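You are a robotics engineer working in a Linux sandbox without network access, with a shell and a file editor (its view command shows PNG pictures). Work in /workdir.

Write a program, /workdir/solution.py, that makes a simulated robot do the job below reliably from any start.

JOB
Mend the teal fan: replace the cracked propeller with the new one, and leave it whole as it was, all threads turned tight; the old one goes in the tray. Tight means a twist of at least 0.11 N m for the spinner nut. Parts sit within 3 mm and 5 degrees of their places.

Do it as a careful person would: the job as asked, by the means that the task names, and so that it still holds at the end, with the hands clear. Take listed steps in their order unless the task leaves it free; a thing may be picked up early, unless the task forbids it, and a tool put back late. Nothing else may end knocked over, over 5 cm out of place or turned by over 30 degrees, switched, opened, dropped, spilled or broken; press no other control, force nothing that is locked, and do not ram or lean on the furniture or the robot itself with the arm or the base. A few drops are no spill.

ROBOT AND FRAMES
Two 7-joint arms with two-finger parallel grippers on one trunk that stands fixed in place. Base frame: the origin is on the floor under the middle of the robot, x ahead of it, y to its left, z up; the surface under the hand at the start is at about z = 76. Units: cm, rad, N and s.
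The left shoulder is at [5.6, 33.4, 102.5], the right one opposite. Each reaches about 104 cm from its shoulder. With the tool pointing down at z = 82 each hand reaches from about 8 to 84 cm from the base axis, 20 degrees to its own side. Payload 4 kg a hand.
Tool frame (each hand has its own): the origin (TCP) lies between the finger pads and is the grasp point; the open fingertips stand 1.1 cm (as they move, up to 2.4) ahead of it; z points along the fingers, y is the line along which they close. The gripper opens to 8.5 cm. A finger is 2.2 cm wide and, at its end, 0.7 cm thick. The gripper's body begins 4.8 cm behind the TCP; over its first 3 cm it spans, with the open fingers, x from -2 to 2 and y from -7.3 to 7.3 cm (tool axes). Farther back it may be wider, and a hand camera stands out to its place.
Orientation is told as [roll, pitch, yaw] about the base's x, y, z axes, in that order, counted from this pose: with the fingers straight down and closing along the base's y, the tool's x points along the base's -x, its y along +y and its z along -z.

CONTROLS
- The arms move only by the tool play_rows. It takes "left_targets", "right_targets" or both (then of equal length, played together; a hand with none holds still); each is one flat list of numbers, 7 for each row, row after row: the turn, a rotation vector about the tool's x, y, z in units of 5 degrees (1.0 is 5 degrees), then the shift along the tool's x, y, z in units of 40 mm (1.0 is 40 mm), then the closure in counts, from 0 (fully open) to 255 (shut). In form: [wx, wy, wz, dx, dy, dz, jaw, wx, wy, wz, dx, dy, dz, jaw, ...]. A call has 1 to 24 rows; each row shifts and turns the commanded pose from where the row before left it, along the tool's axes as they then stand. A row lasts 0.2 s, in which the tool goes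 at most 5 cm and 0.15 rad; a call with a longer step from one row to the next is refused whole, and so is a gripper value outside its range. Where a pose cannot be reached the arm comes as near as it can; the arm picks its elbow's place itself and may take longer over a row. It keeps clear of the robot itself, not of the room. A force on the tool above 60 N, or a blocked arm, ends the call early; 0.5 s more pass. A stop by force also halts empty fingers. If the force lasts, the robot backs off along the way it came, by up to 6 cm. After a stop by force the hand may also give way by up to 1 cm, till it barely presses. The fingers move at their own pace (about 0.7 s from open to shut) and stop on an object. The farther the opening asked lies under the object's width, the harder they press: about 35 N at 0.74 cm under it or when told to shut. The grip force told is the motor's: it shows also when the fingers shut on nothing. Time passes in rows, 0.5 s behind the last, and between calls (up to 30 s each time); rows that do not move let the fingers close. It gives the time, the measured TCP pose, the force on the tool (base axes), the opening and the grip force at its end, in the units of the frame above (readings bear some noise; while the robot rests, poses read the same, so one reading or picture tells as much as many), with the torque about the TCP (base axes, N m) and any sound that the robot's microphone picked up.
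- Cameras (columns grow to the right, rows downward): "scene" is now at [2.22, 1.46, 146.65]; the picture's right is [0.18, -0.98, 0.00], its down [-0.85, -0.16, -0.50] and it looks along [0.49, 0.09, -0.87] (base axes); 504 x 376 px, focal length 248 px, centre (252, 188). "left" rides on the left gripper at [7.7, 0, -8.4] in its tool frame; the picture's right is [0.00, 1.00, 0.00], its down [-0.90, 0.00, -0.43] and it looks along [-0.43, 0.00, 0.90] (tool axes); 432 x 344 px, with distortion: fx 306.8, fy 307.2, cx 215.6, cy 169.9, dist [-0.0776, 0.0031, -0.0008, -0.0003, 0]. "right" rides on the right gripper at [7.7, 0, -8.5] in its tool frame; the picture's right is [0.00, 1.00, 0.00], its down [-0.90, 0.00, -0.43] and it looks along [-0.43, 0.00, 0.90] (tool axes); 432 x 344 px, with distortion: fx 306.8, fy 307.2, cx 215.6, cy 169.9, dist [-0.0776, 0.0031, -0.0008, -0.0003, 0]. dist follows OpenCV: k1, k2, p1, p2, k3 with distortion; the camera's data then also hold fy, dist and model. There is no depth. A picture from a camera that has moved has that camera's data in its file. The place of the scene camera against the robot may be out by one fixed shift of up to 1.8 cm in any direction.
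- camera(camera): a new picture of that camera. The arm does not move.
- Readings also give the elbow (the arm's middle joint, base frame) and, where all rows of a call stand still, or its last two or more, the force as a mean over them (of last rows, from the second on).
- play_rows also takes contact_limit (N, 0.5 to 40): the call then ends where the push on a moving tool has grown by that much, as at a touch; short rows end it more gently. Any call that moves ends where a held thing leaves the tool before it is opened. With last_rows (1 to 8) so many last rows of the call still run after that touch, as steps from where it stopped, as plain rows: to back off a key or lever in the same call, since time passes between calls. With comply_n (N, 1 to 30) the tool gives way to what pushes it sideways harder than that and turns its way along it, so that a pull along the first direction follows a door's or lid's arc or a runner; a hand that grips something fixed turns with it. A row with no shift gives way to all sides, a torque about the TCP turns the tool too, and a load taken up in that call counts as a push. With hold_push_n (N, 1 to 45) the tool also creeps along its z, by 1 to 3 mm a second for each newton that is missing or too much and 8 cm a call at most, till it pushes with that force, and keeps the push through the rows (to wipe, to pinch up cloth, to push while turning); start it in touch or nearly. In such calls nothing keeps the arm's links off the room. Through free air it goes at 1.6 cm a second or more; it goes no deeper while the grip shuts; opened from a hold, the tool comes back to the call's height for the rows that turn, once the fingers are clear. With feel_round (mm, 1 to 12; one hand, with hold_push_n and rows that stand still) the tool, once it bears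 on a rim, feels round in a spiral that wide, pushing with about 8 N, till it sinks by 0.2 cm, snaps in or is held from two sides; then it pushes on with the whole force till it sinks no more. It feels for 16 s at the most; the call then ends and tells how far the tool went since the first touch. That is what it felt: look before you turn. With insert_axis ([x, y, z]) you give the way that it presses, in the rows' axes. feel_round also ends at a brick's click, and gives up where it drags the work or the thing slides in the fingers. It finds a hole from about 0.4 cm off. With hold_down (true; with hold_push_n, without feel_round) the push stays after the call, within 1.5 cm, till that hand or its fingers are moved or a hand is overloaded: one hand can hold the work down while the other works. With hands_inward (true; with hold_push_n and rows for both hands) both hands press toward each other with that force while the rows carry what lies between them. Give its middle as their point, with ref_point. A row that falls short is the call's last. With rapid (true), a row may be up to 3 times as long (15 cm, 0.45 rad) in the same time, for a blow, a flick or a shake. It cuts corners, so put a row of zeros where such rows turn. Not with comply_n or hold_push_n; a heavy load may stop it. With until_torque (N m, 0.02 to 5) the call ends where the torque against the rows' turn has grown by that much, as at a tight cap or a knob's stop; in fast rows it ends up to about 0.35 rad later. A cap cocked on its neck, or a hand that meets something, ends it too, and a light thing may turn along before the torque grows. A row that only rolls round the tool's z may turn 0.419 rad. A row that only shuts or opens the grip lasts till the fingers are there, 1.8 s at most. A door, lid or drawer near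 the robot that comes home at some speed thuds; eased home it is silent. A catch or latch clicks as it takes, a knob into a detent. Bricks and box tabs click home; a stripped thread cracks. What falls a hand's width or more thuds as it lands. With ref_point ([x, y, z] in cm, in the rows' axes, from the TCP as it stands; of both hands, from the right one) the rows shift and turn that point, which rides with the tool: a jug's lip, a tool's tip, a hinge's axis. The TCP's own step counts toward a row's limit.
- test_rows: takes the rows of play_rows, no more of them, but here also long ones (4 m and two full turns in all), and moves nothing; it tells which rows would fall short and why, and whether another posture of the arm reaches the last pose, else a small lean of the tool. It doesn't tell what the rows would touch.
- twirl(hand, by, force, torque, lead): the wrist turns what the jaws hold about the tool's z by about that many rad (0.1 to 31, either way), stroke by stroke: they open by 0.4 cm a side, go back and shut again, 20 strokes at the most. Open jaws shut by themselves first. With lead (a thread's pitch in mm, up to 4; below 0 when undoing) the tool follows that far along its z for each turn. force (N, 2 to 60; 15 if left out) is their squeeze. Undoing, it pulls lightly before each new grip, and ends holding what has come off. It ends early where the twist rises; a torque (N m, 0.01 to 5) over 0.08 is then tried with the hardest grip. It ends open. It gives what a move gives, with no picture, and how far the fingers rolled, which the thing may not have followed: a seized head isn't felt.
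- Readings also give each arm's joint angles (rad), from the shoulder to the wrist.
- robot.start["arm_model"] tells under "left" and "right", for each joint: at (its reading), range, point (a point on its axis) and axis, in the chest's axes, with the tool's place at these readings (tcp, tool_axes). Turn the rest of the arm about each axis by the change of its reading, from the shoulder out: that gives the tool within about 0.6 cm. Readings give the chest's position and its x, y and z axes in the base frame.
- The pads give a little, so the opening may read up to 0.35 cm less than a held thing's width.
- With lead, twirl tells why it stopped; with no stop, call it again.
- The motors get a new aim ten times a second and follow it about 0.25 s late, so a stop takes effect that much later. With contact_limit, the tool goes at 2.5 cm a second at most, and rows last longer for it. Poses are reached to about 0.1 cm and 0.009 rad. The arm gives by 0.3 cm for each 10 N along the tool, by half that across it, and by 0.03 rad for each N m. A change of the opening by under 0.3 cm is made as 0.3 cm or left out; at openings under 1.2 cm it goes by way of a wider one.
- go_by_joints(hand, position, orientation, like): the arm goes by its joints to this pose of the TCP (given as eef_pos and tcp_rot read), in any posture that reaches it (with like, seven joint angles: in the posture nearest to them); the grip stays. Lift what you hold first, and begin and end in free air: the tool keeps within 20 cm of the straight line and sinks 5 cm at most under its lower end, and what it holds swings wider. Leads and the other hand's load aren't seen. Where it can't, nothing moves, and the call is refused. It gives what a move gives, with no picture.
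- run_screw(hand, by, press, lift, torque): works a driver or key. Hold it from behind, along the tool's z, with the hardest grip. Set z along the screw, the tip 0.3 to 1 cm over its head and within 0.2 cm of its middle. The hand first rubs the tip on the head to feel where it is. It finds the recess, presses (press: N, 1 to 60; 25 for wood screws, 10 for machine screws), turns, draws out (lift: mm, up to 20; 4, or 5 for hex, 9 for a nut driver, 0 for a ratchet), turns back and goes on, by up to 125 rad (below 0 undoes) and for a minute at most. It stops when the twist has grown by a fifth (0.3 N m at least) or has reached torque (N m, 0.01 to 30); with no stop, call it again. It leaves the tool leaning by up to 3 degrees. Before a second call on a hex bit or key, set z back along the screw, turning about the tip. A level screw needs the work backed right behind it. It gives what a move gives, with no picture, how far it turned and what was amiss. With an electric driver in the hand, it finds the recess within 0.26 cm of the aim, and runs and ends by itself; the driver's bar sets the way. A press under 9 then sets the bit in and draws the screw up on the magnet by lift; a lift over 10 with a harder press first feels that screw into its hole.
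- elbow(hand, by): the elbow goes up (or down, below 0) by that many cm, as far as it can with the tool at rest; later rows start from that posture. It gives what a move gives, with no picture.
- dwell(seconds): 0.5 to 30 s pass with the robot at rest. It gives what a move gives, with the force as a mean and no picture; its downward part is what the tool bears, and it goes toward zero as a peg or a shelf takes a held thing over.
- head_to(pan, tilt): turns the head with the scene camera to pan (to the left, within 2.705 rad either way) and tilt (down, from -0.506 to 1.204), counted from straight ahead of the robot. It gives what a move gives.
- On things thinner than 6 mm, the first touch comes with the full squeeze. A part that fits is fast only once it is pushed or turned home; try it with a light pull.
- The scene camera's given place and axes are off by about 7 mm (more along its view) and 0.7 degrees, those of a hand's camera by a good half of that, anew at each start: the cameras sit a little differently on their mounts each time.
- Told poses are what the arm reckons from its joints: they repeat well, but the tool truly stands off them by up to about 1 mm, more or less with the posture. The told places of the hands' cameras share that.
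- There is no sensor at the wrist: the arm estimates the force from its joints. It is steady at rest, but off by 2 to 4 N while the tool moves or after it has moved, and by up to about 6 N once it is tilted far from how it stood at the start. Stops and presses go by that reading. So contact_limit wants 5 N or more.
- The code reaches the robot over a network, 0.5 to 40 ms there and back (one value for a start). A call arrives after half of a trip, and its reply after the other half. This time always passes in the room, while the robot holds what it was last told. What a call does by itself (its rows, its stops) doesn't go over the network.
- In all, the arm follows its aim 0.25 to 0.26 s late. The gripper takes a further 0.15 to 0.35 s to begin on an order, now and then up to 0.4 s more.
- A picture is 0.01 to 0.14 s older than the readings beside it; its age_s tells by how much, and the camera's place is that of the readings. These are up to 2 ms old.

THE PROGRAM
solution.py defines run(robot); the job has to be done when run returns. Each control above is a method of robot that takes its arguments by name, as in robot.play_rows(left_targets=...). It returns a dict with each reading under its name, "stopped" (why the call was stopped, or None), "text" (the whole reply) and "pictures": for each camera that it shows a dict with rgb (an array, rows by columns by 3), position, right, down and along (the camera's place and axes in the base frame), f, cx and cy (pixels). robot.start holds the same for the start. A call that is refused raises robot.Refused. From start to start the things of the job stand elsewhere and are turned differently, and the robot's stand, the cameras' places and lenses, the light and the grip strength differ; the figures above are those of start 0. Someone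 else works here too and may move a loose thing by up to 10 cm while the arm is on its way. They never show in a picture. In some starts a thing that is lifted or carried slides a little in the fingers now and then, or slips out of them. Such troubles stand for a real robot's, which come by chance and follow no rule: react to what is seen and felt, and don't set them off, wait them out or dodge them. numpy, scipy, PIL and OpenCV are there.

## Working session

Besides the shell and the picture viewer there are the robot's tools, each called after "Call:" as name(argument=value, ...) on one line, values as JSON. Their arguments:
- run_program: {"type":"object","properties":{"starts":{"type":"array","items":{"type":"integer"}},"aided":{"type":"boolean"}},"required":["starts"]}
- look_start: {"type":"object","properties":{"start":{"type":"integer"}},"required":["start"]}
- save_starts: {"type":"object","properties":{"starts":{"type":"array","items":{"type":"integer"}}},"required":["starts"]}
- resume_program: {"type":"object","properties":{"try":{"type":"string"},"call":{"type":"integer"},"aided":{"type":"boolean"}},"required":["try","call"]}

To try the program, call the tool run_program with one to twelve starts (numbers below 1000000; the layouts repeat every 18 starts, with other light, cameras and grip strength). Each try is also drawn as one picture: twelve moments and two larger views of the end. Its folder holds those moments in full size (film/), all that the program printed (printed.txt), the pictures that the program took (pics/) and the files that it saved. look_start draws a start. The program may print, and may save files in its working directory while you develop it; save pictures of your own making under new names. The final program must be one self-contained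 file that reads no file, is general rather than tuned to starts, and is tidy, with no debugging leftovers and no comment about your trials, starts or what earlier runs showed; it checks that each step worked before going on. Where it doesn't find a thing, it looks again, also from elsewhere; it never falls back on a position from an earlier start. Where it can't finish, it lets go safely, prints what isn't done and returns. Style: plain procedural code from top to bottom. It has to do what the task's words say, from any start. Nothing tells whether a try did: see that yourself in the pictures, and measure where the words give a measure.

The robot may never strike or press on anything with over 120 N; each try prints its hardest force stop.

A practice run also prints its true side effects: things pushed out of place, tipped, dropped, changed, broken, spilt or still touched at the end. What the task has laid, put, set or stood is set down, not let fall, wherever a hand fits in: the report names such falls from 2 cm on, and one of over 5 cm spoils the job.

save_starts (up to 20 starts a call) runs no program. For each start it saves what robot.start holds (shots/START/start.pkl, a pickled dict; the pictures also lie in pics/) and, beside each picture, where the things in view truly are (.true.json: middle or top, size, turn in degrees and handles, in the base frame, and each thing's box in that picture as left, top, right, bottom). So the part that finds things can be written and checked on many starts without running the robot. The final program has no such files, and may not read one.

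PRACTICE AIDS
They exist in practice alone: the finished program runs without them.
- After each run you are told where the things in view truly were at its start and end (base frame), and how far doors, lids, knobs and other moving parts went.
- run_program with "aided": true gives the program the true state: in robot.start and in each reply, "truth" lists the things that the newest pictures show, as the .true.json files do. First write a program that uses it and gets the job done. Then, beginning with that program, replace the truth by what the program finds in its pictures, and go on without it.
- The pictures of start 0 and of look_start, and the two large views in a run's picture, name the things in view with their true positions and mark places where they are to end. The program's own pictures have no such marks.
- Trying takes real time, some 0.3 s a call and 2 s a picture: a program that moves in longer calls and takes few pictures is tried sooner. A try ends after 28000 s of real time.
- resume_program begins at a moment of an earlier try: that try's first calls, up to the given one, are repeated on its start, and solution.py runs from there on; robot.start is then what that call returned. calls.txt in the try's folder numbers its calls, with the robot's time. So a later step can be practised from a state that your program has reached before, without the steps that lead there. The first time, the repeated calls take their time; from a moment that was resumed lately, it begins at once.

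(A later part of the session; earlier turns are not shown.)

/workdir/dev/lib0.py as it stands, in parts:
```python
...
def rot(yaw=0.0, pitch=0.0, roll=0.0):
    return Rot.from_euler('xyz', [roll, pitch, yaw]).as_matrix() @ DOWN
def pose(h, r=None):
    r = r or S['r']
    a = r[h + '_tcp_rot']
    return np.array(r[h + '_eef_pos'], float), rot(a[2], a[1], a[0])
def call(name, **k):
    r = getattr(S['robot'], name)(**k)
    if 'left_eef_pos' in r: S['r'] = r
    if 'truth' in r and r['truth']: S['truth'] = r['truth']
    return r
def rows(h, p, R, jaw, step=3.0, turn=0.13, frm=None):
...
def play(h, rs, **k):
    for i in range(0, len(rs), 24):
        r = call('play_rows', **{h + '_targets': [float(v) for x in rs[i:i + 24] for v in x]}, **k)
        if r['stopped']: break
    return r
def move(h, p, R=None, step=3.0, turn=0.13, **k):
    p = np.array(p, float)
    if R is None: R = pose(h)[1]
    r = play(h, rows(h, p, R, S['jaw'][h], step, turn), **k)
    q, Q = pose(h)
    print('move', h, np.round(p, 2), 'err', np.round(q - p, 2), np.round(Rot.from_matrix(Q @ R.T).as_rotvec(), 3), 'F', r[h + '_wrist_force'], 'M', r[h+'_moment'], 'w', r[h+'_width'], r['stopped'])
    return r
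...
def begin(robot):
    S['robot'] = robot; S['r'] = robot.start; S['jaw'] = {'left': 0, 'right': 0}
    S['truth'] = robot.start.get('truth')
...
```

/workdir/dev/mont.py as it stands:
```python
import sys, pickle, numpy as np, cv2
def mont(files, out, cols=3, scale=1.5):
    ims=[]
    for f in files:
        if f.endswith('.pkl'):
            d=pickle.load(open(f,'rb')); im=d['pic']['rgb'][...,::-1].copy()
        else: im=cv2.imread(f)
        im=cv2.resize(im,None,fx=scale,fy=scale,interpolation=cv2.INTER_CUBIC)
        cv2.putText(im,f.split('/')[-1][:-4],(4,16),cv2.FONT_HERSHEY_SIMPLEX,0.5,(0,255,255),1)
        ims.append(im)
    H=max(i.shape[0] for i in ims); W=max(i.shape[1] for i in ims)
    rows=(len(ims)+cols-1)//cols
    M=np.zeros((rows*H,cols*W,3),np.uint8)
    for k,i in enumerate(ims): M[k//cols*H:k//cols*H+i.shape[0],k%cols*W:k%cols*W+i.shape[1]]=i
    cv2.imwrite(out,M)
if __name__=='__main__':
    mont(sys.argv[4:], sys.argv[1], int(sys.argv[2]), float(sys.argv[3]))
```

Call:
run_program(starts=[0], aided=true)

```text
start 0: the program ran to its end; ended at 122 s after 103 calls; force stops 1, the hardest at 76 N; side effects: none; picture: runs/003_start0/film.png
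truly, at the start (base frame, cm): teal fan middle [39.8, 3.8, 84.8], turned -83.0 degrees; new propeller middle [42.9, -23.9, 77.5], turned 28.0 degrees; wire dome middle [39.8, 3.8, 94.5], turned -83.0 degrees; push-on clip middle [51.4, 5.3, 93.3], turned -83.0 degrees; push-on clip middle [31.1, 13.8, 93.3], turned -83.0 degrees; push-on clip middle [34.0, -8.1, 93.3], turned -83.0 degrees; cracked propeller middle [39.0, 2.7, 90.7], turned -83.0 degrees; tray top [37.8, 34.9, 76.4], turned -88.0 degrees; tray middle [37.8, 34.9, 77.7], turned -88.0 degrees; test block lid middle [57.2, 40.0, 79.0], turned to -0.0 degrees (shut 0.0, open 100.0); quick-connect test block middle [58.0, 40.0, 78.1], turned -90.0 degrees
truly, at the end (base frame, cm): teal fan middle [41.1, 3.8, 84.8], turned -90.0 degrees; new propeller middle [42.9, -23.9, 77.5], turned 28.0 degrees; wire dome middle [41.2, 3.7, 94.5], turned -90.0 degrees; push-on clip middle [28.0, -14.0, 76.9], turned -82.0 degrees; push-on clip middle [33.8, 14.8, 93.3], turned -90.0 degrees; push-on clip middle [35.2, -5.9, 76.9], turned -50.0 degrees; cracked propeller middle [40.2, 2.8, 90.7], turned -92.0 degrees; tray top [37.8, 34.9, 76.4], turned -88.0 degrees; tray middle [37.8, 34.9, 77.7], turned -88.0 degrees; teal fan leaflet middle [76.0, 12.0, 89.3], turned -90.0 degrees
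truly, parts that move: test block lid turns from 0 (shut) to 100 (open) degrees: -0 at the start, -0 to -0 on the way, -0 at the end
, the hardest at 76 N']
move right [31.19 13.81 97.  ] err [-3.25 -2.61 -1.5 ] [ 0.057 -0.055 -0.163] F [-0.2, -0.2, -0.5] M [-0.05, 0.02, 0.06] w 0.0 None
   TEXT ['right hand out of reach, approached as far as the arm can: row 3 (row 3: joint 6, 7 at its end (1 is at the shoulder); short by 0.3 cm and 0.017 rad)', "right joints allow a turn about the tool's z of: [6.283, 0.0]", 'stops so far: 1, the hardest at 76 N']
move right [31.19 13.81 98.5 ] err [-3.25 -2.61 -3.  ] [ 0.057 -0.055 -0.163] F [0.0, -0.2, -0.5] M [-0.05, 0.03, 0.06] w 0.0 None
   TRUE teal fan [39.7, 3.7, 84.8] -83.0 0 [76.0, 93.6] None
   TRUE push-on clip [28.0, -14.0, 76.9] -82.0 0 [76.0, 77.9] None
   TRUE push-on clip [31.1, 13.7, 93.3] -83.0 0 [92.3, 94.2] None
   TRUE push-on clip [35.2, -5.9, 76.9] -50.0 82 [75.5, 78.2] None
move right [ 31.19  13.81 103.  ] err [-3.27 -2.65 -7.25] [ 0.066 -0.052 -0.164] F [-0.1, -0.4, -0.7] M [-0.18, -0.03, -0.04] w 0.0 None
move right [ 52. -12. 103.] err [-23.58  22.47  -7.14] [ 0.066 -0.052 -0.164] F [0.0, 0.0, 0.3] M [-0.18, 0.03, -0.07] w 0.0 None
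move right [ 52. -12.  80.] err [-23.41  22.04  15.6 ] [ 0.07  -0.049 -0.16 ] F [-4.2, 3.7, 2.3] M [-0.21, -0.04, 0.04] w 0.0 None
move right [ 52. -12.  78.] err [-23.46  21.99  17.58] [ 0.07  -0.044 -0.157] F [-2.8, 1.9, -0.4] M [-0.21, 0.07, 0.02] w 0.0 stopped in row 3 (right hand): the force on the tool changed by as much as was asked; the commanded pose now lies on the row's line, as far along as the tool got
   TEXT ["right joints allow a turn about the tool's z of: [6.283, 0.0]", 'stops so far: 1, the hardest at 76 N', "stopped in row 3 (right hand): the force on the tool changed by as much as was asked; the commanded pose now lies on the row's line, as far along as the tool got"]
grip right 120 4.52 0.1 [-6.7, 6.2, 0.3] [28.36, 10.22, 95.66]
move right [ 52. -12.  83.] err [-23.17  21.53  12.31] [ 0.068 -0.051 -0.153] F [-7.1, 5.2, 0.7] M [-0.17, 0.0, 0.22] w 4.56 None
   TRUE push-on clip [28.0, -14.0, 76.9] -82.0 0 [76.0, 77.9] None
   TRUE push-on clip [32.5, 13.6, 93.5] -85.0 1 [92.6, 94.5] None
   TRUE push-on clip [35.2, -5.9, 76.9] -50.0 82 [75.5, 78.2] None
move right [ 52. -12. 103.] err [-23.02  21.16  -7.53] [ 0.07  -0.052 -0.153] F [-7.3, 6.4, 1.1] M [-0.27, 0.13, 0.17] w 4.6 None
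grip right 0 8.54 0.2 [-1.7, -0.3, 1.5] [28.75, 9.25, 95.45]
move right [ 38.83   3.67 106.  ] err [ 0.47 -0.51 -0.09] [-0.    -0.002 -0.015] F [-1.0, 0.1, -0.7] M [-0.26, -0.01, -0.08] w 8.5 None
```

```bash
cd /workdir; cut -c1-330 runs/003_start0/printed.txt | head -110;  cd runs/003_start0; python3 ../../dev/mont.py ../../v/a.png 5 0.9 c0_{pre,at,grip,up,down}.pkl c1_{pre,at,grip,up,down}.pkl c2_{pre,at,grip,up,down}.pkl
```

```text
move left [ 30.  50. 115.] err [-0.03  0.04 -0.05] [-0.003 -0.003 -0.   ] F [0.2, -1.6, -0.7] M [0.25, 0.02, 0.2] w 8.5 None
move right [ 38.   0. 110.] err [-0.01  0.03  0.03] [-0.003  0.    -0.002] F [0.0, 0.4, 0.3] M [-0.24, -0.11, 0.05] w 8.5 None
grip right 40 7.25 0.1 [-0.3, -0.5, 0.1] [38.0, 0.05, 110.0]
grip right 80 5.85 0.1 [-0.4, -0.4, 0.3] [38.0, 0.05, 110.01]
grip right 120 4.52 0.0 [-0.4, -0.5, 0.1] [38.0, 0.05, 110.01]
grip right 160 3.24 0.0 [-0.3, -0.5, 0.2] [38.0, 0.05, 110.01]
grip right 200 1.83 0.2 [-0.5, -0.3, 0.2] [38.0, 0.05, 110.01]
grip right 230 0.86 0.1 [-0.4, -0.3, 0.2] [38.0, 0.05, 110.01]
grip right 255 0.0 28.0 [-0.4, -0.5, 0.1] [38.0, 0.05, 110.0]
grip right 120 4.52 0.1 [-0.4, -0.4, 0.1] [38.0, 0.05, 110.0]
move right [ 51.44   5.22 103.  ] err [ 0.02  0.03 -0.04] [ 0.004  0.002 -0.002] F [-0.2, 0.0, 0.4] M [-0.18, -0.13, -0.05] w 4.52 None
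move right [51.44  5.22 98.  ] err [-0.03 -0.03  0.07] [0.002 0.    0.005] F [0.6, 0.0, 0.8] M [-0.15, 0.11, -0.01] w 4.52 None
move right [51.44  5.22 95.  ] err [ 0.07 -0.02 -0.09] [-0.005 -0.001 -0.003] F [-0.5, -0.3, 0.7] M [-0.07, -0.1, 0.04] w 4.52 None
grip right 255 1.87 34.6 [-0.2, 1.4, 0.1] [51.48, 5.24, 94.98]
   TEXT ["right joints allow a turn about the tool's z of: [6.109, -0.873]"]
move right [51.44  5.22 95.2 ] err [ 0.05 -0.03 -0.22] [-0.002 -0.    -0.003] F [2.4, 2.3, -3.9] M [-0.36, -0.06, -0.05] w 1.87 None
   TEXT ["right joints allow a turn about the tool's z of: [6.109, -0.873]"]
move right [51.44  5.22 95.4 ] err [ 0.   -0.04  0.22] [ 0.001 -0.005  0.005] F [2.5, 0.2, -0.7] M [-0.23, -0.04, -0.09] w 1.87 None
   TEXT ["right joints allow a turn about the tool's z of: [6.109, -0.873]", 'heard: pop']
move right [51.44  5.22 95.6 ] err [ 0.01 -0.03  0.02] [ 0.     0.    -0.005] F [2.7, -1.1, 0.8] M [-0.21, -0.1, -0.11] w 1.87 None
   TEXT ["right joints allow a turn about the tool's z of: [6.109, -0.873]"]
move right [51.44  5.22 95.8 ] err [ 0.   -0.03 -0.13] [-0.002 -0.002  0.002] F [3.1, -0.2, -2.1] M [-0.34, -0.09, -0.09] w 1.87 None
   TEXT ["right joints allow a turn about the tool's z of: [6.109, -0.873]"]
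move right [51.44  5.22 96.  ] err [-0.15  0.07  0.1 ] [0.004 0.008 0.004] F [0.2, 0.8, 0.8] M [-0.26, -0.13, -0.21] w 1.87 None
   TEXT ["right joints allow a turn about the tool's z of: [6.109, -0.873]"]
move right [51.44  5.22 96.4 ] err [ 0.03  0.01 -0.04] [-0.001 -0.002  0.002] F [0.1, -0.4, -0.6] M [-0.07, -0.04, -0.08] w 1.87 None
   TEXT ["right joints allow a turn about the tool's z of: [6.109, -0.873]"]
move right [51.44  5.22 97.  ] err [-0.02 -0.03  0.05] [-0.001 -0.002  0.002] F [-0.1, 0.0, -0.2] M [-0.16, 0.0, -0.2] w 1.87 None
   TEXT ["right joints allow a turn about the tool's z of: [6.109, -0.873]"]
move right [51.44  5.22 98.5 ] err [-0.03  0.06 -0.01] [-0.001 -0.     0.002] F [-0.1, 0.2, -1.3] M [-0.14, -0.06, -0.09] w 1.87 None
   TRUE teal fan [39.8, 3.8, 84.8] -83.0 0 [76.0, 93.6] None
   TRUE push-on clip [51.4, 5.4, 96.8] -82.0 1 [95.8, 97.8] None
   TRUE push-on clip [31.2, 13.8, 93.3] -83.0 0 [92.3, 94.2] None
   TRUE push-on clip [34.0, -8.1, 93.3] -83.0 0 [92.3, 94.2] None
move right [ 51.44   5.22 103.  ] err [-0.03 -0.07 -0.09] [ 0.007  0.001 -0.007] F [-0.3, 0.0, -0.9] M [0.01, -0.03, 0.02] w 1.87 None
move right [ 28. -14. 103.] err [ 0.09 -0.03  0.15] [-0.006  0.     0.002] F [-0.2, 1.1, -0.1] M [-0.36, 0.04, 0.02] w 1.87 None
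move right [ 28. -14.  80.] err [0.06 0.12 0.06] [ 0.004 -0.001  0.004] F [-0.6, 1.0, -0.1] M [-0.27, -0.14, 0.02] w 1.87 None
move right [ 28. -14.  78.] err [0.01 0.   0.63] [ 0.004 -0.001  0.004] F [-0.2, 0.5, 0.3] M [-0.33, 0.0, 0.07] w 1.87 stopped in row 10 (right hand): the force on the tool changed by as much as was asked; the commanded pose now lies on the row's line, as far along as the tool got
   TEXT ["right joints allow a turn about the tool's z of: [6.283, -1.745]", "stopped in row 10 (right hand): the force on the tool changed by as much as was asked; the commanded pose now lies on the row's line, as far along as the tool got"]
grip right 120 4.52 0.1 [-0.1, 0.9, -0.5] [28.01, -14.0, 78.63]
move right [ 28. -14.  83.] err [-0.04 -0.03  0.01] [-0.007  0.002  0.004] F [0.5, 0.3, -1.4] M [-0.24, 0.07, -0.06] w 4.52 None
   TRUE push-on clip [28.0, -14.0, 76.9] -82.0 0 [76.0, 77.9] None
   TRUE push-on clip [31.2, 13.8, 93.3] -83.0 0 [92.3, 94.2] None
   TRUE push-on clip [34.0, -8.1, 93.3] -83.0 0 [92.3, 94.2] None
move right [ 28. -14. 103.] err [ 0.04 -0.03  0.  ] [0.005 0.001 0.004] F [0.8, 0.2, -0.7] M [-0.19, 0.06, -0.03] w 4.52 None
move right [ 33.87  -8.02 103.  ] err [0.14 0.02 0.05] [-0.001  0.004 -0.005] F [0.3, -0.8, -0.4] M [-0.09, -0.17, -0.07] w 4.52 None
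move right [33.87 -8.02 98.  ] err [-0.07 -0.06 -0.1 ] [-0.001 -0.003  0.006] F [0.3, 0.5, 0.4] M [-0.16, -0.06, 0.08] w 4.52 None
move right [33.87 -8.02 95.  ] err [-0.04  0.06 -0.03] [-0.003 -0.001 -0.006] F [-0.4, -0.3, 0.9] M [-0.07, -0.14, 0.2] w 4.52 None
grip right 255 1.83 34.7 [1.7, -1.4, 1.3] [33.94, -8.03, 95.04]
   TEXT ["right joints allow a turn about the tool's z of: [6.283, -0.698]"]
move right [33.87 -8.02 95.2 ] err [ 0.03 -0.01 -0.16] [-0.003 -0.001 -0.001] F [2.3, -1.3, -2.5] M [-0.14, -0.14, 0.07] w 1.83 None
   TEXT ["right joints allow a turn about the tool's z of: [6.283, -0.698]"]
move right [33.87 -8.02 95.4 ] err [-0.09  0.03  0.21] [ 0.001  0.002 -0.   ] F [-0.1, 0.1, -0.3] M [-0.26, -0.05, -0.14] w 1.83 None
   TEXT ["right joints allow a turn about the tool's z of: [6.283, -0.698]", 'heard: pop']
move right [33.87 -8.02 95.6 ] err [-0.04  0.05 -0.11] [-0.001  0.004 -0.   ] F [-1.5, -1.0, -0.4] M [-0.26, -0.01, -0.05] w 1.83 None
   TEXT ["right joints allow a turn about the tool's z of: [6.283, -0.698]"]
move right [33.87 -8.02 95.8 ] err [-0.04 -0.01  0.05] [ 0.001  0.002 -0.   ] F [-0.2, -0.1, -0.6] M [-0.07, 0.1, -0.16] w 1.83 None
   TEXT ["right joints allow a turn about the tool's z of: [6.283, -0.698]"]
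move right [33.87 -8.02 96.  ] err [-0.03  0.   -0.05] [ 0.001  0.002 -0.   ] F [-0.2, 0.2, -0.4] M [-0.15, 0.01, -0.15] w 1.83 None
   TEXT ["right joints allow a turn about the tool's z of: [6.283, -0.698]"]
move right [33.87 -8.02 96.4 ] err [ 0.04 -0.08  0.04] [ 0.003 -0.004  0.004] F [-0.2, 0.8, -0.6] M [-0.36, -0.04, -0.24] w 1.83 None
   TEXT ["right joints allow a turn about the tool's z of: [6.283, -0.698]"]
move right [33.87 -8.02 97.  ] err [-0.03 -0.03 -0.03] [ 0.003 -0.004  0.004] F [-0.4, 0.1, -0.4] M [-0.09, 0.0, -0.04] w 1.83 None
   TEXT ["right joints allow a turn about the tool's z of: [6.283, -0.698]"]
move right [33.87 -8.02 98.5 ] err [-0.03  0.07 -0.03] [-0.     0.004 -0.003] F [-0.3, 1.5, 0.1] M [-0.3, -0.02, -0.19] w 1.83 None
   TRUE teal fan [39.7, 3.8, 84.8] -83.0 0 [76.0, 93.6] None
   TRUE push-on clip [28.0, -14.0, 76.9] -82.0 0 [76.0, 77.9] None
   TRUE push-on clip [31.2, 13.8, 93.3] -83.0 0 [92.3, 94.2] None
   TRUE push-on clip [33.8, -8.0, 96.7] -83.0 0 [95.7, 97.7] None
move right [ 33.87  -8.02 103.  ] err [ 0.03 -0.02  0.04] [-0.003 -0.001  0.002] F [0.3, -0.9, -0.3] M [-0.03, 0.03, -0.09] w 1.83 None
move right [ 33. -14. 103.] err [-0.02 -0.03 -0.01] [-0.002 -0.     0.004] F [0.4, 0.7, -0.1] M [-0.33, 0.16, -0.06] w 1.83 None
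move right [ 33. -14.  80.] err [0.29 0.85 3.45] [ 0.109 -0.038  0.006] F [0.3, 0.8, 3.9] M [-0.01, 0.06, 0.12] w 1.83 stopped in row 8 (right hand): the force on the tool passed its limit at 76 N (the readings are from after the stop); the commanded pose is now the measured one
move right [ 33. -14.  78.] err [0.26 0.84 5.44] [ 0.109 -0.036  0.007] F [-0.5, -0.2, 2.0] M [0.02, 0.13, 0.14] w 1.83 stopped in row 2 (right hand): the force on the tool changed by as much as was asked; the commanded pose now lies on the row's line, as far along as the tool got
   TEXT ["right joints allow a turn about the tool's z of: [6.283, -0.698]", 'stops so far: 1, the hardest at 76 N', "stopped in row 2 (right hand): the force on the tool changed by as much as was asked; the commanded pose now lies on the row's line, as far along as the tool got"]
grip right 120 4.52 0.2 [-0.6, -0.2, 0.7] [33.28, -13.24, 83.48]
move right [ 33. -14.  83.] err [0.15 0.18 0.76] [ 0.033 -0.019  0.002] F [-1.7, -2.9, 20.0] M [1.02, -0.24, -0.02] w 4.52 None
   TRUE push-on clip [28.0, -14.0, 76.9] -82.0 0 [76.0, 77.9] None
   TRUE push-on clip [31.1, 13.7, 93.3] -83.0 0 [92.3, 94.2] None
   TRUE push-on clip [35.2, -5.9, 76.9] -50.0 82 [75.5, 78.2] None
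move right [ 33. -14. 103.] err [ 0.16  0.52 -0.84] [-0.035  0.019  0.005] F [0.0, 0.9, -1.3] M [-0.41, 0.02, -0.07] w 4.52 None
move right [ 31.19  13.81 103.  ] err [ 0.62 -8.6  -0.29] [-0.015 -0.002 -0.334] F [-0.5, -0.6, -0.2] M [-0.05, -0.19, 0.1] w 4.52 None
move right [31.19 13.81 98.  ] err [ 0.48 -8.34  4.48] [-0.012 -0.004 -0.329] F [0.1, 0.0, 0.3] M [-0.19, -0.09, 0.21] w 4.52 None
move right [31.19 13.81 95.  ] err [ 0.32 -8.14  7.14] [-0.004 -0.    -0.32 ] F [0.0, 0.4, 0.7] M [-0.18, 0.0, 0.09] w 4.52 None
grip right 255 0.0 28.5 [0.0, 0.1, 0.6] [31.51, 5.68, 102.13]
   TEXT ["right joints allow a turn about the tool's z of: [6.283, 0.0]", 'stops so far: 1, the hardest at 76 N']
move right [31.19 13.81 95.2 ] err [-2.77 -2.85  0.62] [ 0.054 -0.047 -0.172] F [-0.1, -0.3, -0.6] M [-0.07, -0.11, 0.02] w 0.0 None
   TEXT ["right joints allow a turn about the tool's z of: [6.283, 0.0]", 'stops so far: 1, the hardest at 76 N']
move right [31.19 13.81 95.4 ] err [-2.82 -2.84  0.33] [ 0.054 -0.047 -0.172] F [0.1, -0.2, 0.3] M [-0.05, 0.03, 0.1] w 0.0 None
   TEXT ['right hand out of reach, approached as far as the arm can: row 3 (row 3: joint 6, 7 at its end (1 is at the shoulder); short by 0.3 cm and 0.017 rad)', "right joints allow a turn about the tool's z of: [6.283, 0.0]", 'stops so far: 1, the hardest at 76 N']
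move right [31.19 13.81 95.6 ] err [-2.94 -2.73  0.03] [ 0.054 -0.047 -0.172] F [-0.4, 0.0, 0.4] M [-0.08, -0.07, 0.12] w 0.0 None
   TEXT ['right hand out of reach, approached as far as the arm can: row 3 (row 3: joint 6, 7 at its end (1 is at the shoulder); short by 0.3 cm and 0.017 rad)', "right joints allow a turn about the tool's z of: [6.283, 0.0]", 'stops so far: 1, the hardest at 76 N']
move right [31.19 13.81 95.8 ] err [-3.05 -2.68 -0.3 ] [ 0.057 -0.055 -0.163] F [0.5, 0.5, -1.3] M [-0.07, -0.04, 0.09] w 0.0 None
   TEXT ['right hand out of reach, approached as far as the arm can: row 3 (row 3: joint 6, 7 at its end (1 is at the shoulder); short by 0.3 cm and 0.017 rad)', "right joints allow a turn about the tool's z of: [6.283, 0.0]", 'stops so far: 1, the hardest at 76 N']
move right [31.19 13.81 96.  ] err [-3.04 -2.69 -0.51] [ 0.057 -0.055 -0.163] F [0.1, 1.0, -1.2] M [-0.19, -0.04, 0.07] w 0.0 None
   TEXT ['right hand out of reach, approached as far as the arm can: row 3 (row 3: joint 6, 7 at its end (1 is at the shoulder); short by 0.3 cm and 0.017 rad)', "right joints allow a turn about the tool's z of: [6.283, 0.0]", 'stops so far: 1, the hardest at 76 N']
move right [31.19 13.81 96.4 ] err [-3.15 -2.7  -0.89] [ 0.057 -0.055 -0.163] F [0.5, 0.1, -1.0] M [-0.14, 0.07, 0.15] w 0.0 None
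   TEXT ['right hand out of reach, approached as far as the arm can: row 3 (row 3: joint 6, 7 at its end (1 is at the shoulder); short by 0.3 cm and 0.017 rad)', "right joints allow a turn about the tool's z of: [6.283, 0.0]", 'stops so far: 1, the hardest at 76 N']
move right [31.19 13.81 97.  ] err [-3.25 -2.61 -1.5 ] [ 0.057 -0.055 -0.163] F [-0.2, -0.2, -0.5] M [-0.05, 0.02, 0.06] w 0.0 None
   TEXT ['right hand out of reach, approached as far as the arm can: row 3 (row 3: joint 6, 7 at its end (1 is at the shoulder); short by 0.3 cm and 0.017 rad)', "right joints allow a turn about the tool's z of: [6.283, 0.0]", 'stops so far: 1, the hardest at 76 N']
move right [31.19 13.81 98.5 ] err [-3.25 -2.61 -3.  ] [ 0.057 -0.055 -0.163] F [0.0, -0.2, -0.5] M [-0.05, 0.03, 0.06] w 0.0 None
   TRUE teal fan [39.7, 3.7, 84.8] -83.0 0 [76.0, 93.6] None
   TRUE push-on clip [28.0, -14.0, 76.9] -82.0 0 [76.0, 77.9] None
   TRUE push-on clip [31.1, 13.7, 93.3] -83.0 0 [92.3, 94.2] None
   TRUE push-on clip [35.2, -5.9, 76.9] -50.0 82 [75.5, 78.2] None
move right [ 31.19  13.81 103.  ] err [-3.27 -2.65 -7.25] [ 0.066 -0.052 -0.164] F [-0.1, -0.4, -0.7] M [-0.18, -0.03, -0.04] w 0.0 None
move right [ 52. -12. 103.] err [-23.58  22.47  -7.14] [ 0.066 -0.052 -0.164] F [0.0, 0.0, 0.3] M [-0.18, 0.03, -0.07] w 0.0 None
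move right [ 52. -12.  80.] err [-23.41  22.04  15.6 ] [ 0.07  -0.049 -0.16 ] F [-4.2, 3.7, 2.3] M [-0.21, -0.04, 0.04] w 0.0 None
move right [ 52. -12.  78.] err [-23.46  21.99  17.58] [ 0.07  -0.044 -0.157] F [-2.8, 1.9, -0.4] M [-0.21, 0.07, 0.02] w 0.0 stopped in row 3 (right hand): the force on the tool changed by as much as was asked; the commanded pose now lies on the row's line, as far along as the tool got
   TEXT ["right joints allow a turn about the tool's z of: [6.283, 0.0]", 'stops so far: 1, the hardest at 76 N', "stopped in row 3 (right hand): the force on the tool changed by as much as was asked; the commanded pose now lies on the row's line, as far along as the tool got"]
grip right 120 4.52 0.1 [-6.7, 6.2, 0.3] [28.36, 10.22, 95.66]
```

View /workdir/v/a.png

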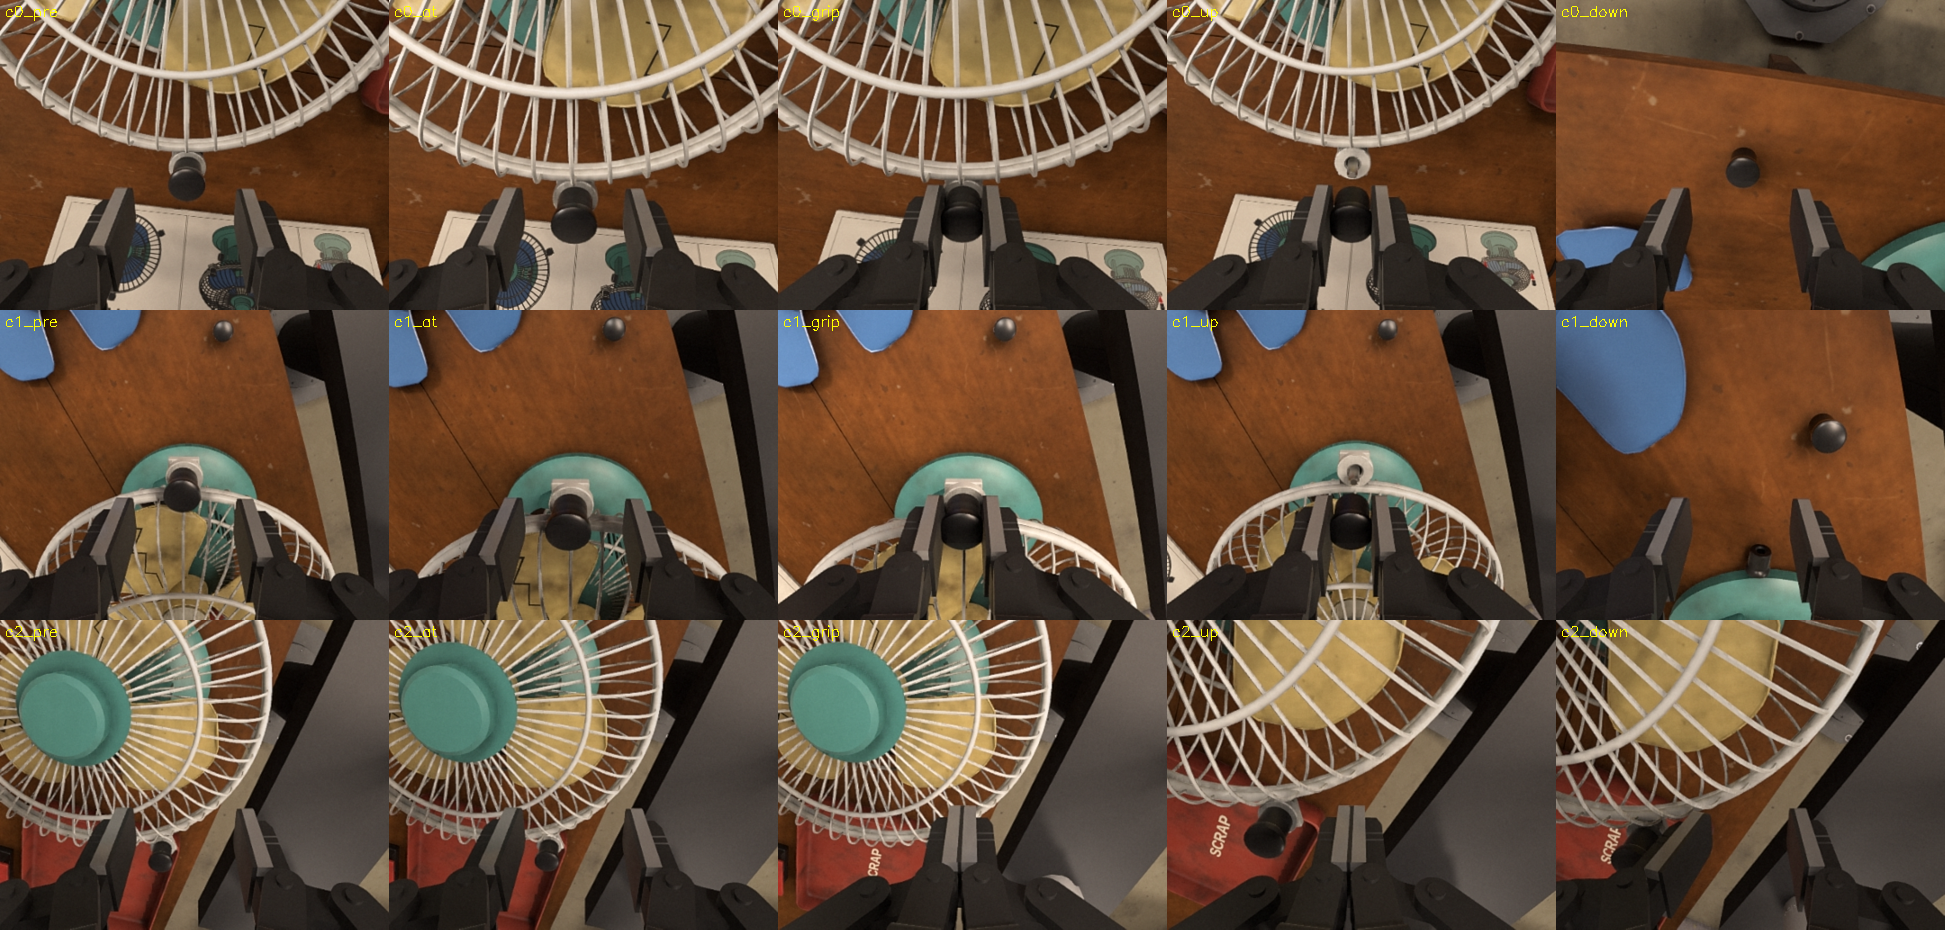

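```bash
cd /workdir; cat > dev/rect.py <<'EOF'
import pickle, numpy as np, cv2, json
ims=[]
for i in (0,2,7,9,13,15):
    s=pickle.load(open(f'shots/{i}/start.pkl','rb')); p=s['pictures']['scene']
    k=4
    xs=np.arange(100,10,-1/k); ys=np.arange(80,-110,-1/k)
    X,Y=np.meshgrid(xs,ys,indexing='ij')
    P=np.stack([X,Y,np.full_like(X,76)],-1)-p['position']
    z=P@p['along']; u=p['cx']+p['f']*(P@p['right'])/z; v=p['cy']+p['f']*(P@p['down'])/z
    im=cv2.remap(p['rgb'][...,::-1].copy(),u.astype('f4'),v.astype('f4'),cv2.INTER_CUBIC)
    for x in range(20,100,10):
        cv2.line(im,(0,(100-x)*k),(8,(100-x)*k),(255,255,255)); cv2.putText(im,str(x),(10,(100-x)*k+4),0,0.4,(0,255,255))
        for y in range(-100,80,10): cv2.circle(im,((80-y)*k,(100-x)*k),1,(255,255,255),-1)
    for y in range(-100,80,20): cv2.putText(im,str(y),((80-y)*k-10,355),0,0.4,(0,255,255))
    for o in json.load(open(f'shots/{i}/pics/000_scene.true.json'))['things']:
        if o['name']=='teal fan': cv2.circle(im,(int((80-o['centre'][1])*k),int((100-o['centre'][0]+1)*k)),int(13.7*k),(0,255,0),1)
    ims.append(im)
cv2.imwrite('v/a.png',np.vstack([np.hstack(ims[i:i+2]) for i in (0,2,4)]))
EOF
python3 dev/rect.py
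cat > dev/e3.py <<'EOF'
def run(robot):
    begin(robot)
    H = 'right'
    move('left', [30, 50, 115], rot(0))
    p, R = pose(H)
    p0 = p.copy()
    rng = np.random.default_rng(0)
    for i, d in enumerate([[5, 0, 0], [0, 5, 0], [0, 0, -5], [0.1, 0, 0], [0.05, 0, 0], [0.05, 0, 0], [0.02, 0, 0], [0.02, 0, 0], [0, 0.05, 0], [0, -0.05, 0], [0, 0, -1], [0, 0, -1], [0, 0, 1], [-10, -10, 0], [10, 10, 0]]):
        q = p + d
        r = play(H, rows(H, q, R, 0, frm=(p, R)))
        p = q
        e = lambda: np.r_[np.round(pose(H)[0] - p, 2), np.round(Rot.from_matrix(pose(H)[1] @ R.T).as_rotvec(), 3)]
        e0 = e()
        call('dwell', seconds=0.5); e1 = e()
        call('dwell', seconds=1.5); e2 = e()
        play(H, [[0] * 7]); e3 = e()
        print(d, e0, e1, e2, e3)
    for yaw in (-1, -2, -3, -4, -5):
        Q = rot(yaw)
        r = play(H, rows(H, p, Q, 0, frm=(p, R))); R = Q
        print(yaw, e(), r['right_joint angles'], r['right_elbow'], r.get("right joints allow a turn about the tool's z of"))
    r = robot.test_rows(right_targets=[0, 0, 70, 0, 0, 0, 0])
    print(r)
    r = robot.test_rows(right_targets=[0, 0, -30, 0, 0, 0, 0])
    print(r)
    r = call('head_to', pan=-0.5, tilt=1.0); print(r['text'], list(r['pictures']))
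EOF
cat dev/lib0.py dev/e3.py > solution.py
```

```text
(no output)
```

View /workdir/v/a.png

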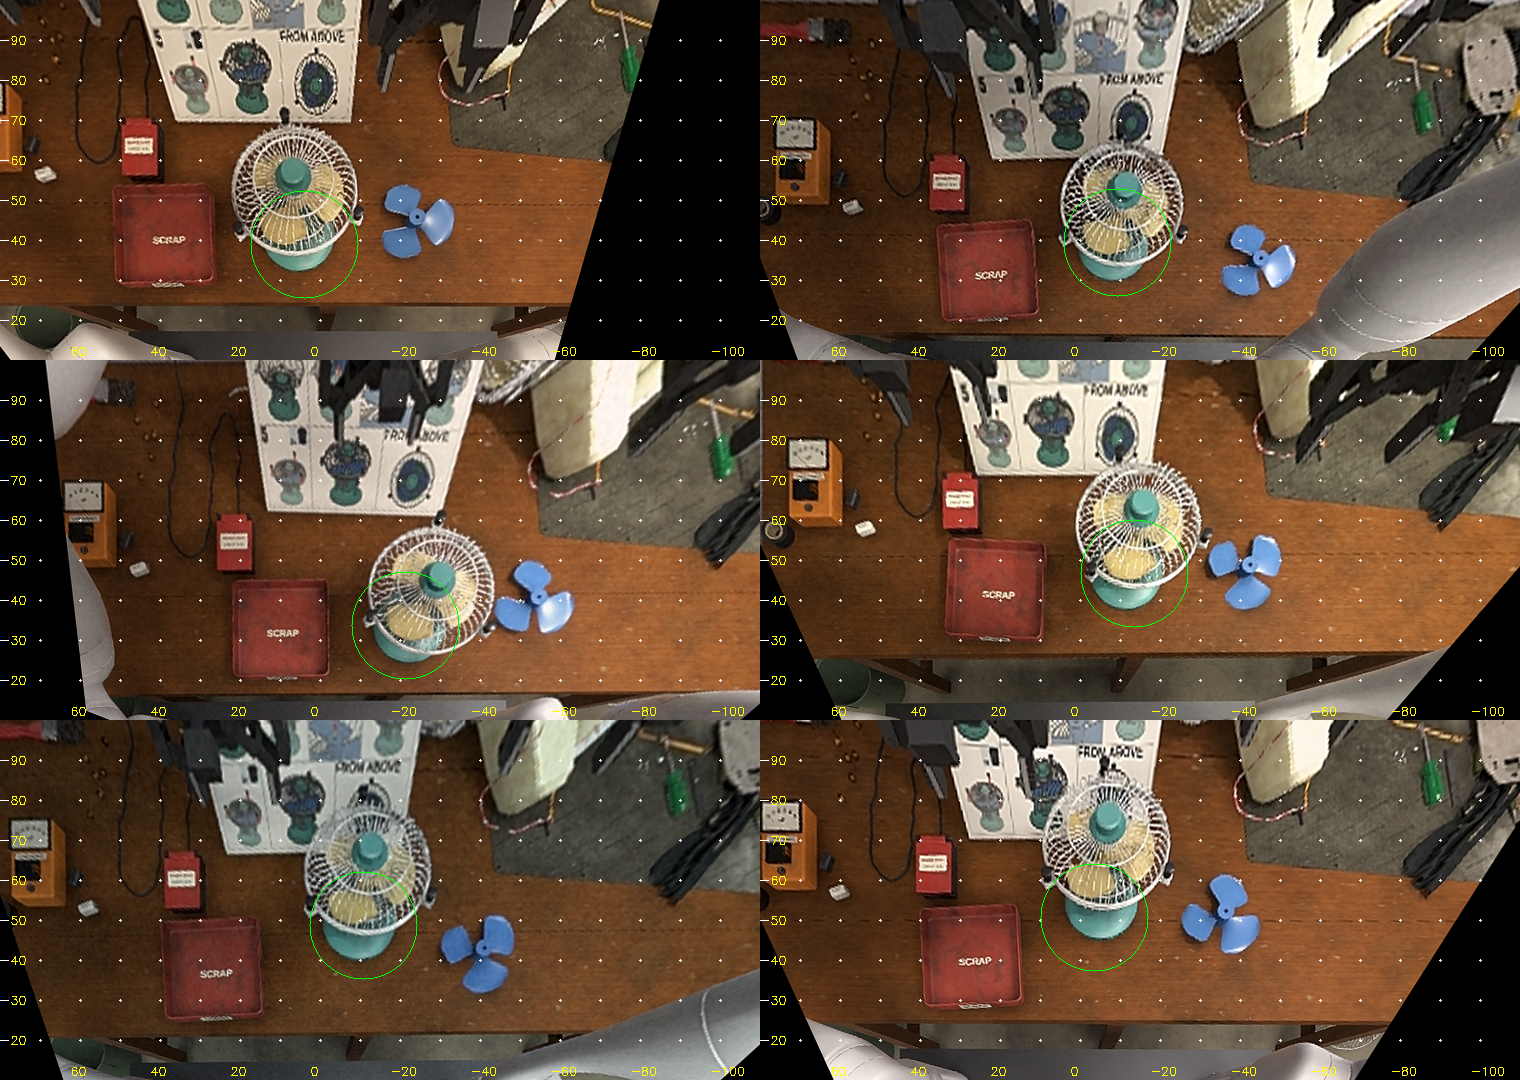

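Call:
run_program(starts=[0], aided=true)

```text
start 0: the program ran to its end; ended at 85 s after 69 calls; force stops 0; side effects: none; picture: runs/004_start0/film.png
truly, at the start (base frame, cm): teal fan middle [39.8, 3.8, 84.8], turned -83.0 degrees; new propeller middle [42.9, -23.9, 77.5], turned 28.0 degrees; wire dome middle [39.8, 3.8, 94.5], turned -83.0 degrees; push-on clip middle [51.4, 5.3, 93.3], turned -83.0 degrees; push-on clip middle [31.1, 13.8, 93.3], turned -83.0 degrees; push-on clip middle [34.0, -8.1, 93.3], turned -83.0 degrees; cracked propeller middle [39.0, 2.7, 90.7], turned -83.0 degrees; tray top [37.8, 34.9, 76.4], turned -88.0 degrees; tray middle [37.8, 34.9, 77.7], turned -88.0 degrees; test block lid middle [57.2, 40.0, 79.0], turned to -0.0 degrees (shut 0.0, open 100.0); quick-connect test block middle [58.0, 40.0, 78.1], turned -90.0 degrees
truly, at the end (base frame, cm): teal fan middle [39.8, 3.8, 84.8], turned -83.0 degrees; new propeller middle [42.9, -23.9, 77.5], turned 28.0 degrees; wire dome middle [39.8, 3.8, 94.5], turned -83.0 degrees; spinner nut middle [38.8, 3.7, 93.4], turned -83.0 degrees; push-on clip middle [51.4, 5.3, 93.3], turned -83.0 degrees; push-on clip middle [31.1, 13.8, 93.3], turned -83.0 degrees; push-on clip middle [34.0, -8.1, 93.3], turned -83.0 degrees; cracked propeller middle [39.0, 2.7, 90.7], turned -83.0 degrees; tray top [37.8, 34.9, 76.4], turned -88.0 degrees; tray middle [37.8, 34.9, 77.7], turned -88.0 degrees
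truly, parts that move: test block lid turns from 0 (shut) to 100 (open) degrees: -0 at the start, -0 to -0 on the way, -0 at the end
ot_top_z': [92.3, 94.2]}, {'name': 'push-on clip', 'centre': [34.0, -8.1, 93.3], 'size': [1.9, 1.9, 1.9], 'yaw': -83.0, 'tilt': 0, 'foot_top_z': [92.3, 94.2]}, {'name': 'cracked propeller', 'centre': [39.0, 2.7, 90.7], 'size': [16.9, 18.0, 3.0], 'yaw': -83.0, 'tilt': 0, 'foot_top_z': [89.2, 92.2]}, {'name': 'tray', 'top': [37.8, 34.9, 76.4], 'size': [21.6, 21.6], 'yaw': -88.0}, {'name': 'tray', 'centre': [37.8, 34.9, 77.7], 'size': [22.5, 22.5, 3.5], 'yaw': -88.0, 'tilt': 0, 'foot_top_z': [76.0, 79.5]}], 'pictures': {}}
{'stopped': None, 'text': 'every row is in reach', 'every row is in reach': '', 'truth': [{'name': 'teal fan', 'centre': [39.8, 3.8, 84.8], 'size': [24.6, 25.6, 17.6], 'yaw': -83.0, 'tilt': 0, 'foot_top_z': [76.0, 93.6]}, {'name': 'new propeller', 'centre': [42.9, -23.9, 77.5], 'size': [16.9, 18.0, 3.0], 'yaw': 28.0, 'tilt': 0, 'foot_top_z': [76.0, 79.0]}, {'name': 'wire dome', 'centre': [39.8, 3.8, 94.5], 'size': [24.1, 25.6, 5.7], 'yaw': -83.0, 'tilt': 0, 'foot_top_z': [91.7, 97.4]}, {'name': 'push-on clip', 'centre': [51.4, 5.3, 93.3], 'size': [1.9, 1.9, 1.9], 'yaw': -83.0, 'tilt': 0, 'foot_top_z': [92.3, 94.2]}, {'name': 'push-on clip', 'centre': [31.1, 13.8, 93.3], 'size': [1.9, 1.9, 1.9], 'yaw': -83.0, 'tilt': 0, 'foot_top_z': [92.3, 94.2]}, {'name': 'push-on clip', 'centre': [34.0, -8.1, 93.3], 'size': [1.9, 1.9, 1.9], 'yaw': -83.0, 'tilt': 0, 'foot_top_z': [92.3, 94.2]}, {'name': 'cracked propeller', 'centre': [39.0, 2.7, 90.7], 'size': [16.9, 18.0, 3.0], 'yaw': -83.0, 'tilt': 0, 'foot_top_z': [89.2, 92.2]}, {'name': 'tray', 'top': [37.8, 34.9, 76.4], 'size': [21.6, 21.6], 'yaw': -88.0}, {'name': 'tray', 'centre': [37.8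, 34.9, 77.7], 'size': [22.5, 22.5, 3.5], 'yaw': -88.0, 'tilt': 0, 'foot_top_z': [76.0, 79.5]}], 'pictures': {}}
t: 84.7
left_eef_pos: [30.01, 50.04, 114.92]
left_tcp_rot: [0.0, 0.0, 0.0]
left_wrist_force: [-0.3, 0.0, 0.3]
left_moment: [-0.1, -0.07, -0.07]
left_width: 8.5
left_finger_force: 0.1
left_joint angles: [-1.667, 0.7, -2.089, 1.552, 0.635, 1.909, 2.838]
left_elbow: [2.0, 59.4, 135.0]
right_eef_pos: [40.83, -7.18, 108.8]
right_tcp_rot: [-0.002, 0.003, 1.283]
right_wrist_force: [-0.4, -0.1, -0.2]
right_moment: [-0.23, -0.05, -0.04]
right_width: 8.5
right_finger_force: 0.2
right_joint angles: [0.925, 0.298, 0.407, 1.386, -0.113, 1.484, -2.382]
right_elbow: [14.09, -23.31, 142.62]
chest position: [0.01, -0.0, 102.47]
chest axes: [[1.0, 0.0, 0.0], [0.0, 1.0, 0.0], [0.0, 0.0, 1.0]]
head pan, tilt: [-0.497, 1.0] []
```

```bash
cd /workdir; cut -c1-260 runs/004_start0/printed.txt | head -24
```

```text
move left [ 30.  50. 115.] err [-0.02  0.07 -0.07] [-0.002 -0.002 -0.   ] F [0.4, -0.1, -0.5] M [0.05, -0.06, 0.01] w 8.5 None
[5, 0, 0] [ 0.04   0.    -0.08   0.     0.003 -0.   ] [-0.01  0.   -0.05  0.    0.    0.  ] [-0.01  0.   -0.06  0.    0.    0.  ] [-0.01  0.   -0.06  0.    0.    0.  ]
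[0, 5, 0] [ 0.01   0.    -0.08  -0.004  0.002  0.   ] [-0.02  0.02  0.03  0.    0.    0.  ] [-0.02  0.02  0.03  0.    0.    0.  ] [-0.02  0.02  0.03  0.    0.    0.  ]
[0, 0, -5] [ 0.01  -0.01  -0.02  -0.002  0.     0.   ] [0.01 0.01 0.03 0.   0.   0.  ] [0.01 0.01 0.02 0.   0.   0.  ] [0.01 0.01 0.02 0.   0.   0.  ]
[0.1, 0, 0] [0.03 0.02 0.01 0.   0.   0.  ] [0.03 0.02 0.01 0.   0.   0.  ] [0.03 0.02 0.01 0.   0.   0.  ] [0.03 0.02 0.01 0.   0.   0.  ]
[0.05, 0, 0] [-0.02  0.02  0.01  0.    0.    0.  ] [-0.02  0.02  0.01  0.    0.    0.  ] [-0.02  0.02  0.01  0.    0.    0.  ] [-0.02  0.02  0.01  0.    0.    0.  ]
[0.05, 0, 0] [ 0.04 -0.09  0.04  0.    0.    0.  ] [ 0.03 -0.08  0.04  0.    0.    0.  ] [ 0.03 -0.08  0.04  0.    0.    0.  ] [ 0.03 -0.08  0.04  0.    0.    0.  ]
[0.02, 0, 0] [ 0.01 -0.08  0.04  0.    0.    0.  ] [ 0.01 -0.08  0.04  0.    0.    0.  ] [ 0.01 -0.08  0.04  0.    0.    0.  ] [ 0.01 -0.08  0.04  0.    0.    0.  ]
[0.02, 0, 0] [-0.01 -0.08  0.04  0.    0.    0.  ] [-0.01 -0.08  0.04  0.    0.    0.  ] [-0.01 -0.08  0.04  0.    0.    0.  ] [-0.01 -0.08  0.04  0.    0.    0.  ]
[0, 0.05, 0] [-0.01  0.02  0.03  0.    0.    0.  ] [-0.01  0.01  0.03  0.    0.    0.  ] [-0.01  0.01  0.03  0.    0.    0.  ] [-0.01  0.01  0.03  0.    0.    0.  ]
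[0, -0.05, 0] [-0.01  0.06  0.03  0.    0.    0.  ] [-0.01  0.06  0.03  0.    0.    0.  ] [-0.01  0.06  0.03  0.    0.    0.  ] [-0.01  0.06  0.03  0.    0.    0.  ]
[0, 0, -1] [-0.01 -0.06  0.02  0.    0.    0.  ] [-0.02 -0.04  0.04  0.    0.    0.  ] [-0.02 -0.04  0.03  0.    0.    0.  ] [-0.02 -0.04  0.03  0.    0.    0.  ]
[0, 0, -1] [-0.02  0.   -0.02  0.    0.    0.  ] [-0.02  0.    0.01  0.    0.    0.  ] [-0.02  0.    0.01  0.    0.    0.  ] [-0.02  0.    0.01  0.    0.    0.  ]
[0, 0, 1] [-0.04 -0.02 -0.01  0.    0.    0.  ] [-0.02 -0.02 -0.04  0.    0.    0.  ] [-0.02 -0.02 -0.04  0.    0.    0.  ] [-0.02 -0.02 -0.04  0.    0.    0.  ]
[-10, -10, 0] [-0.04  -0.03  -0.02   0.001 -0.003  0.   ] [-0.02  0.   -0.01  0.    0.    0.  ] [-0.02  0.   -0.01  0.    0.    0.  ] [-0.02  0.   -0.01  0.    0.    0.  ]
[10, 10, 0] [ 0.01  -0.    -0.05  -0.001  0.004  0.   ] [ 0.    -0.02  -0.04   0.     0.     0.001] [ 0.    -0.02  -0.04   0.     0.     0.001] [ 0.    -0.02  -0.04   0.     0.     0.001]
-1 [ 0.    -0.04   0.04  -0.002 -0.004 -0.004] [0.452, 0.304, -0.262, 1.37, 0.082, 1.477, 1.428] [17.39, -28.11, 142.71] [4.712, -1.745]
-2 [ 0.    -0.03   0.02  -0.003 -0.001  0.002] [0.564, 0.295, -0.101, 1.374, 0.031, 1.477, 0.478] [16.59, -27.01, 142.8] [4.363, -3.491]
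-3 [ 0.03  -0.03   0.02  -0.001  0.004  0.002] [0.702, 0.291, 0.098, 1.375, -0.03, 1.478, -0.463] [15.61, -25.6, 142.82] [2.793, -4.363]
-4 [-0.03  -0.01  -0.04  -0.002 -0.001 -0.   ] [0.813, 0.29, 0.25, 1.388, -0.07, 1.475, -1.426] [14.71, -24.61, 142.8] [1.745, -4.712]
-5 [ 0.01   0.02   0.    -0.003 -0.001 -0.002] [0.925, 0.297, 0.408, 1.386, -0.113, 1.484, -2.382] [14.0, -23.29, 142.61] [0.698, -5.76]
{'stopped': None, 'text': 'right hand would fall short: row 1 (row 1: joint 6, 7 at its end (1 is at the shoulder); short by 0.2 cm and 4.573 rad; another posture of the arm reaches the last pose)', 'right hand would fall short': 'row 1 (row 1: joint 6, 7 at i
{'stopped': None, 'text': 'every row is in reach', 'every row is in reach': '', 'truth': [{'name': 'teal fan', 'centre': [39.8, 3.8, 84.8], 'size': [24.6, 25.6, 17.6], 'yaw': -83.0, 'tilt': 0, 'foot_top_z': [76.0, 93.6]}, {'name': 'new propeller', 'centre': [4
t: 84.7
```

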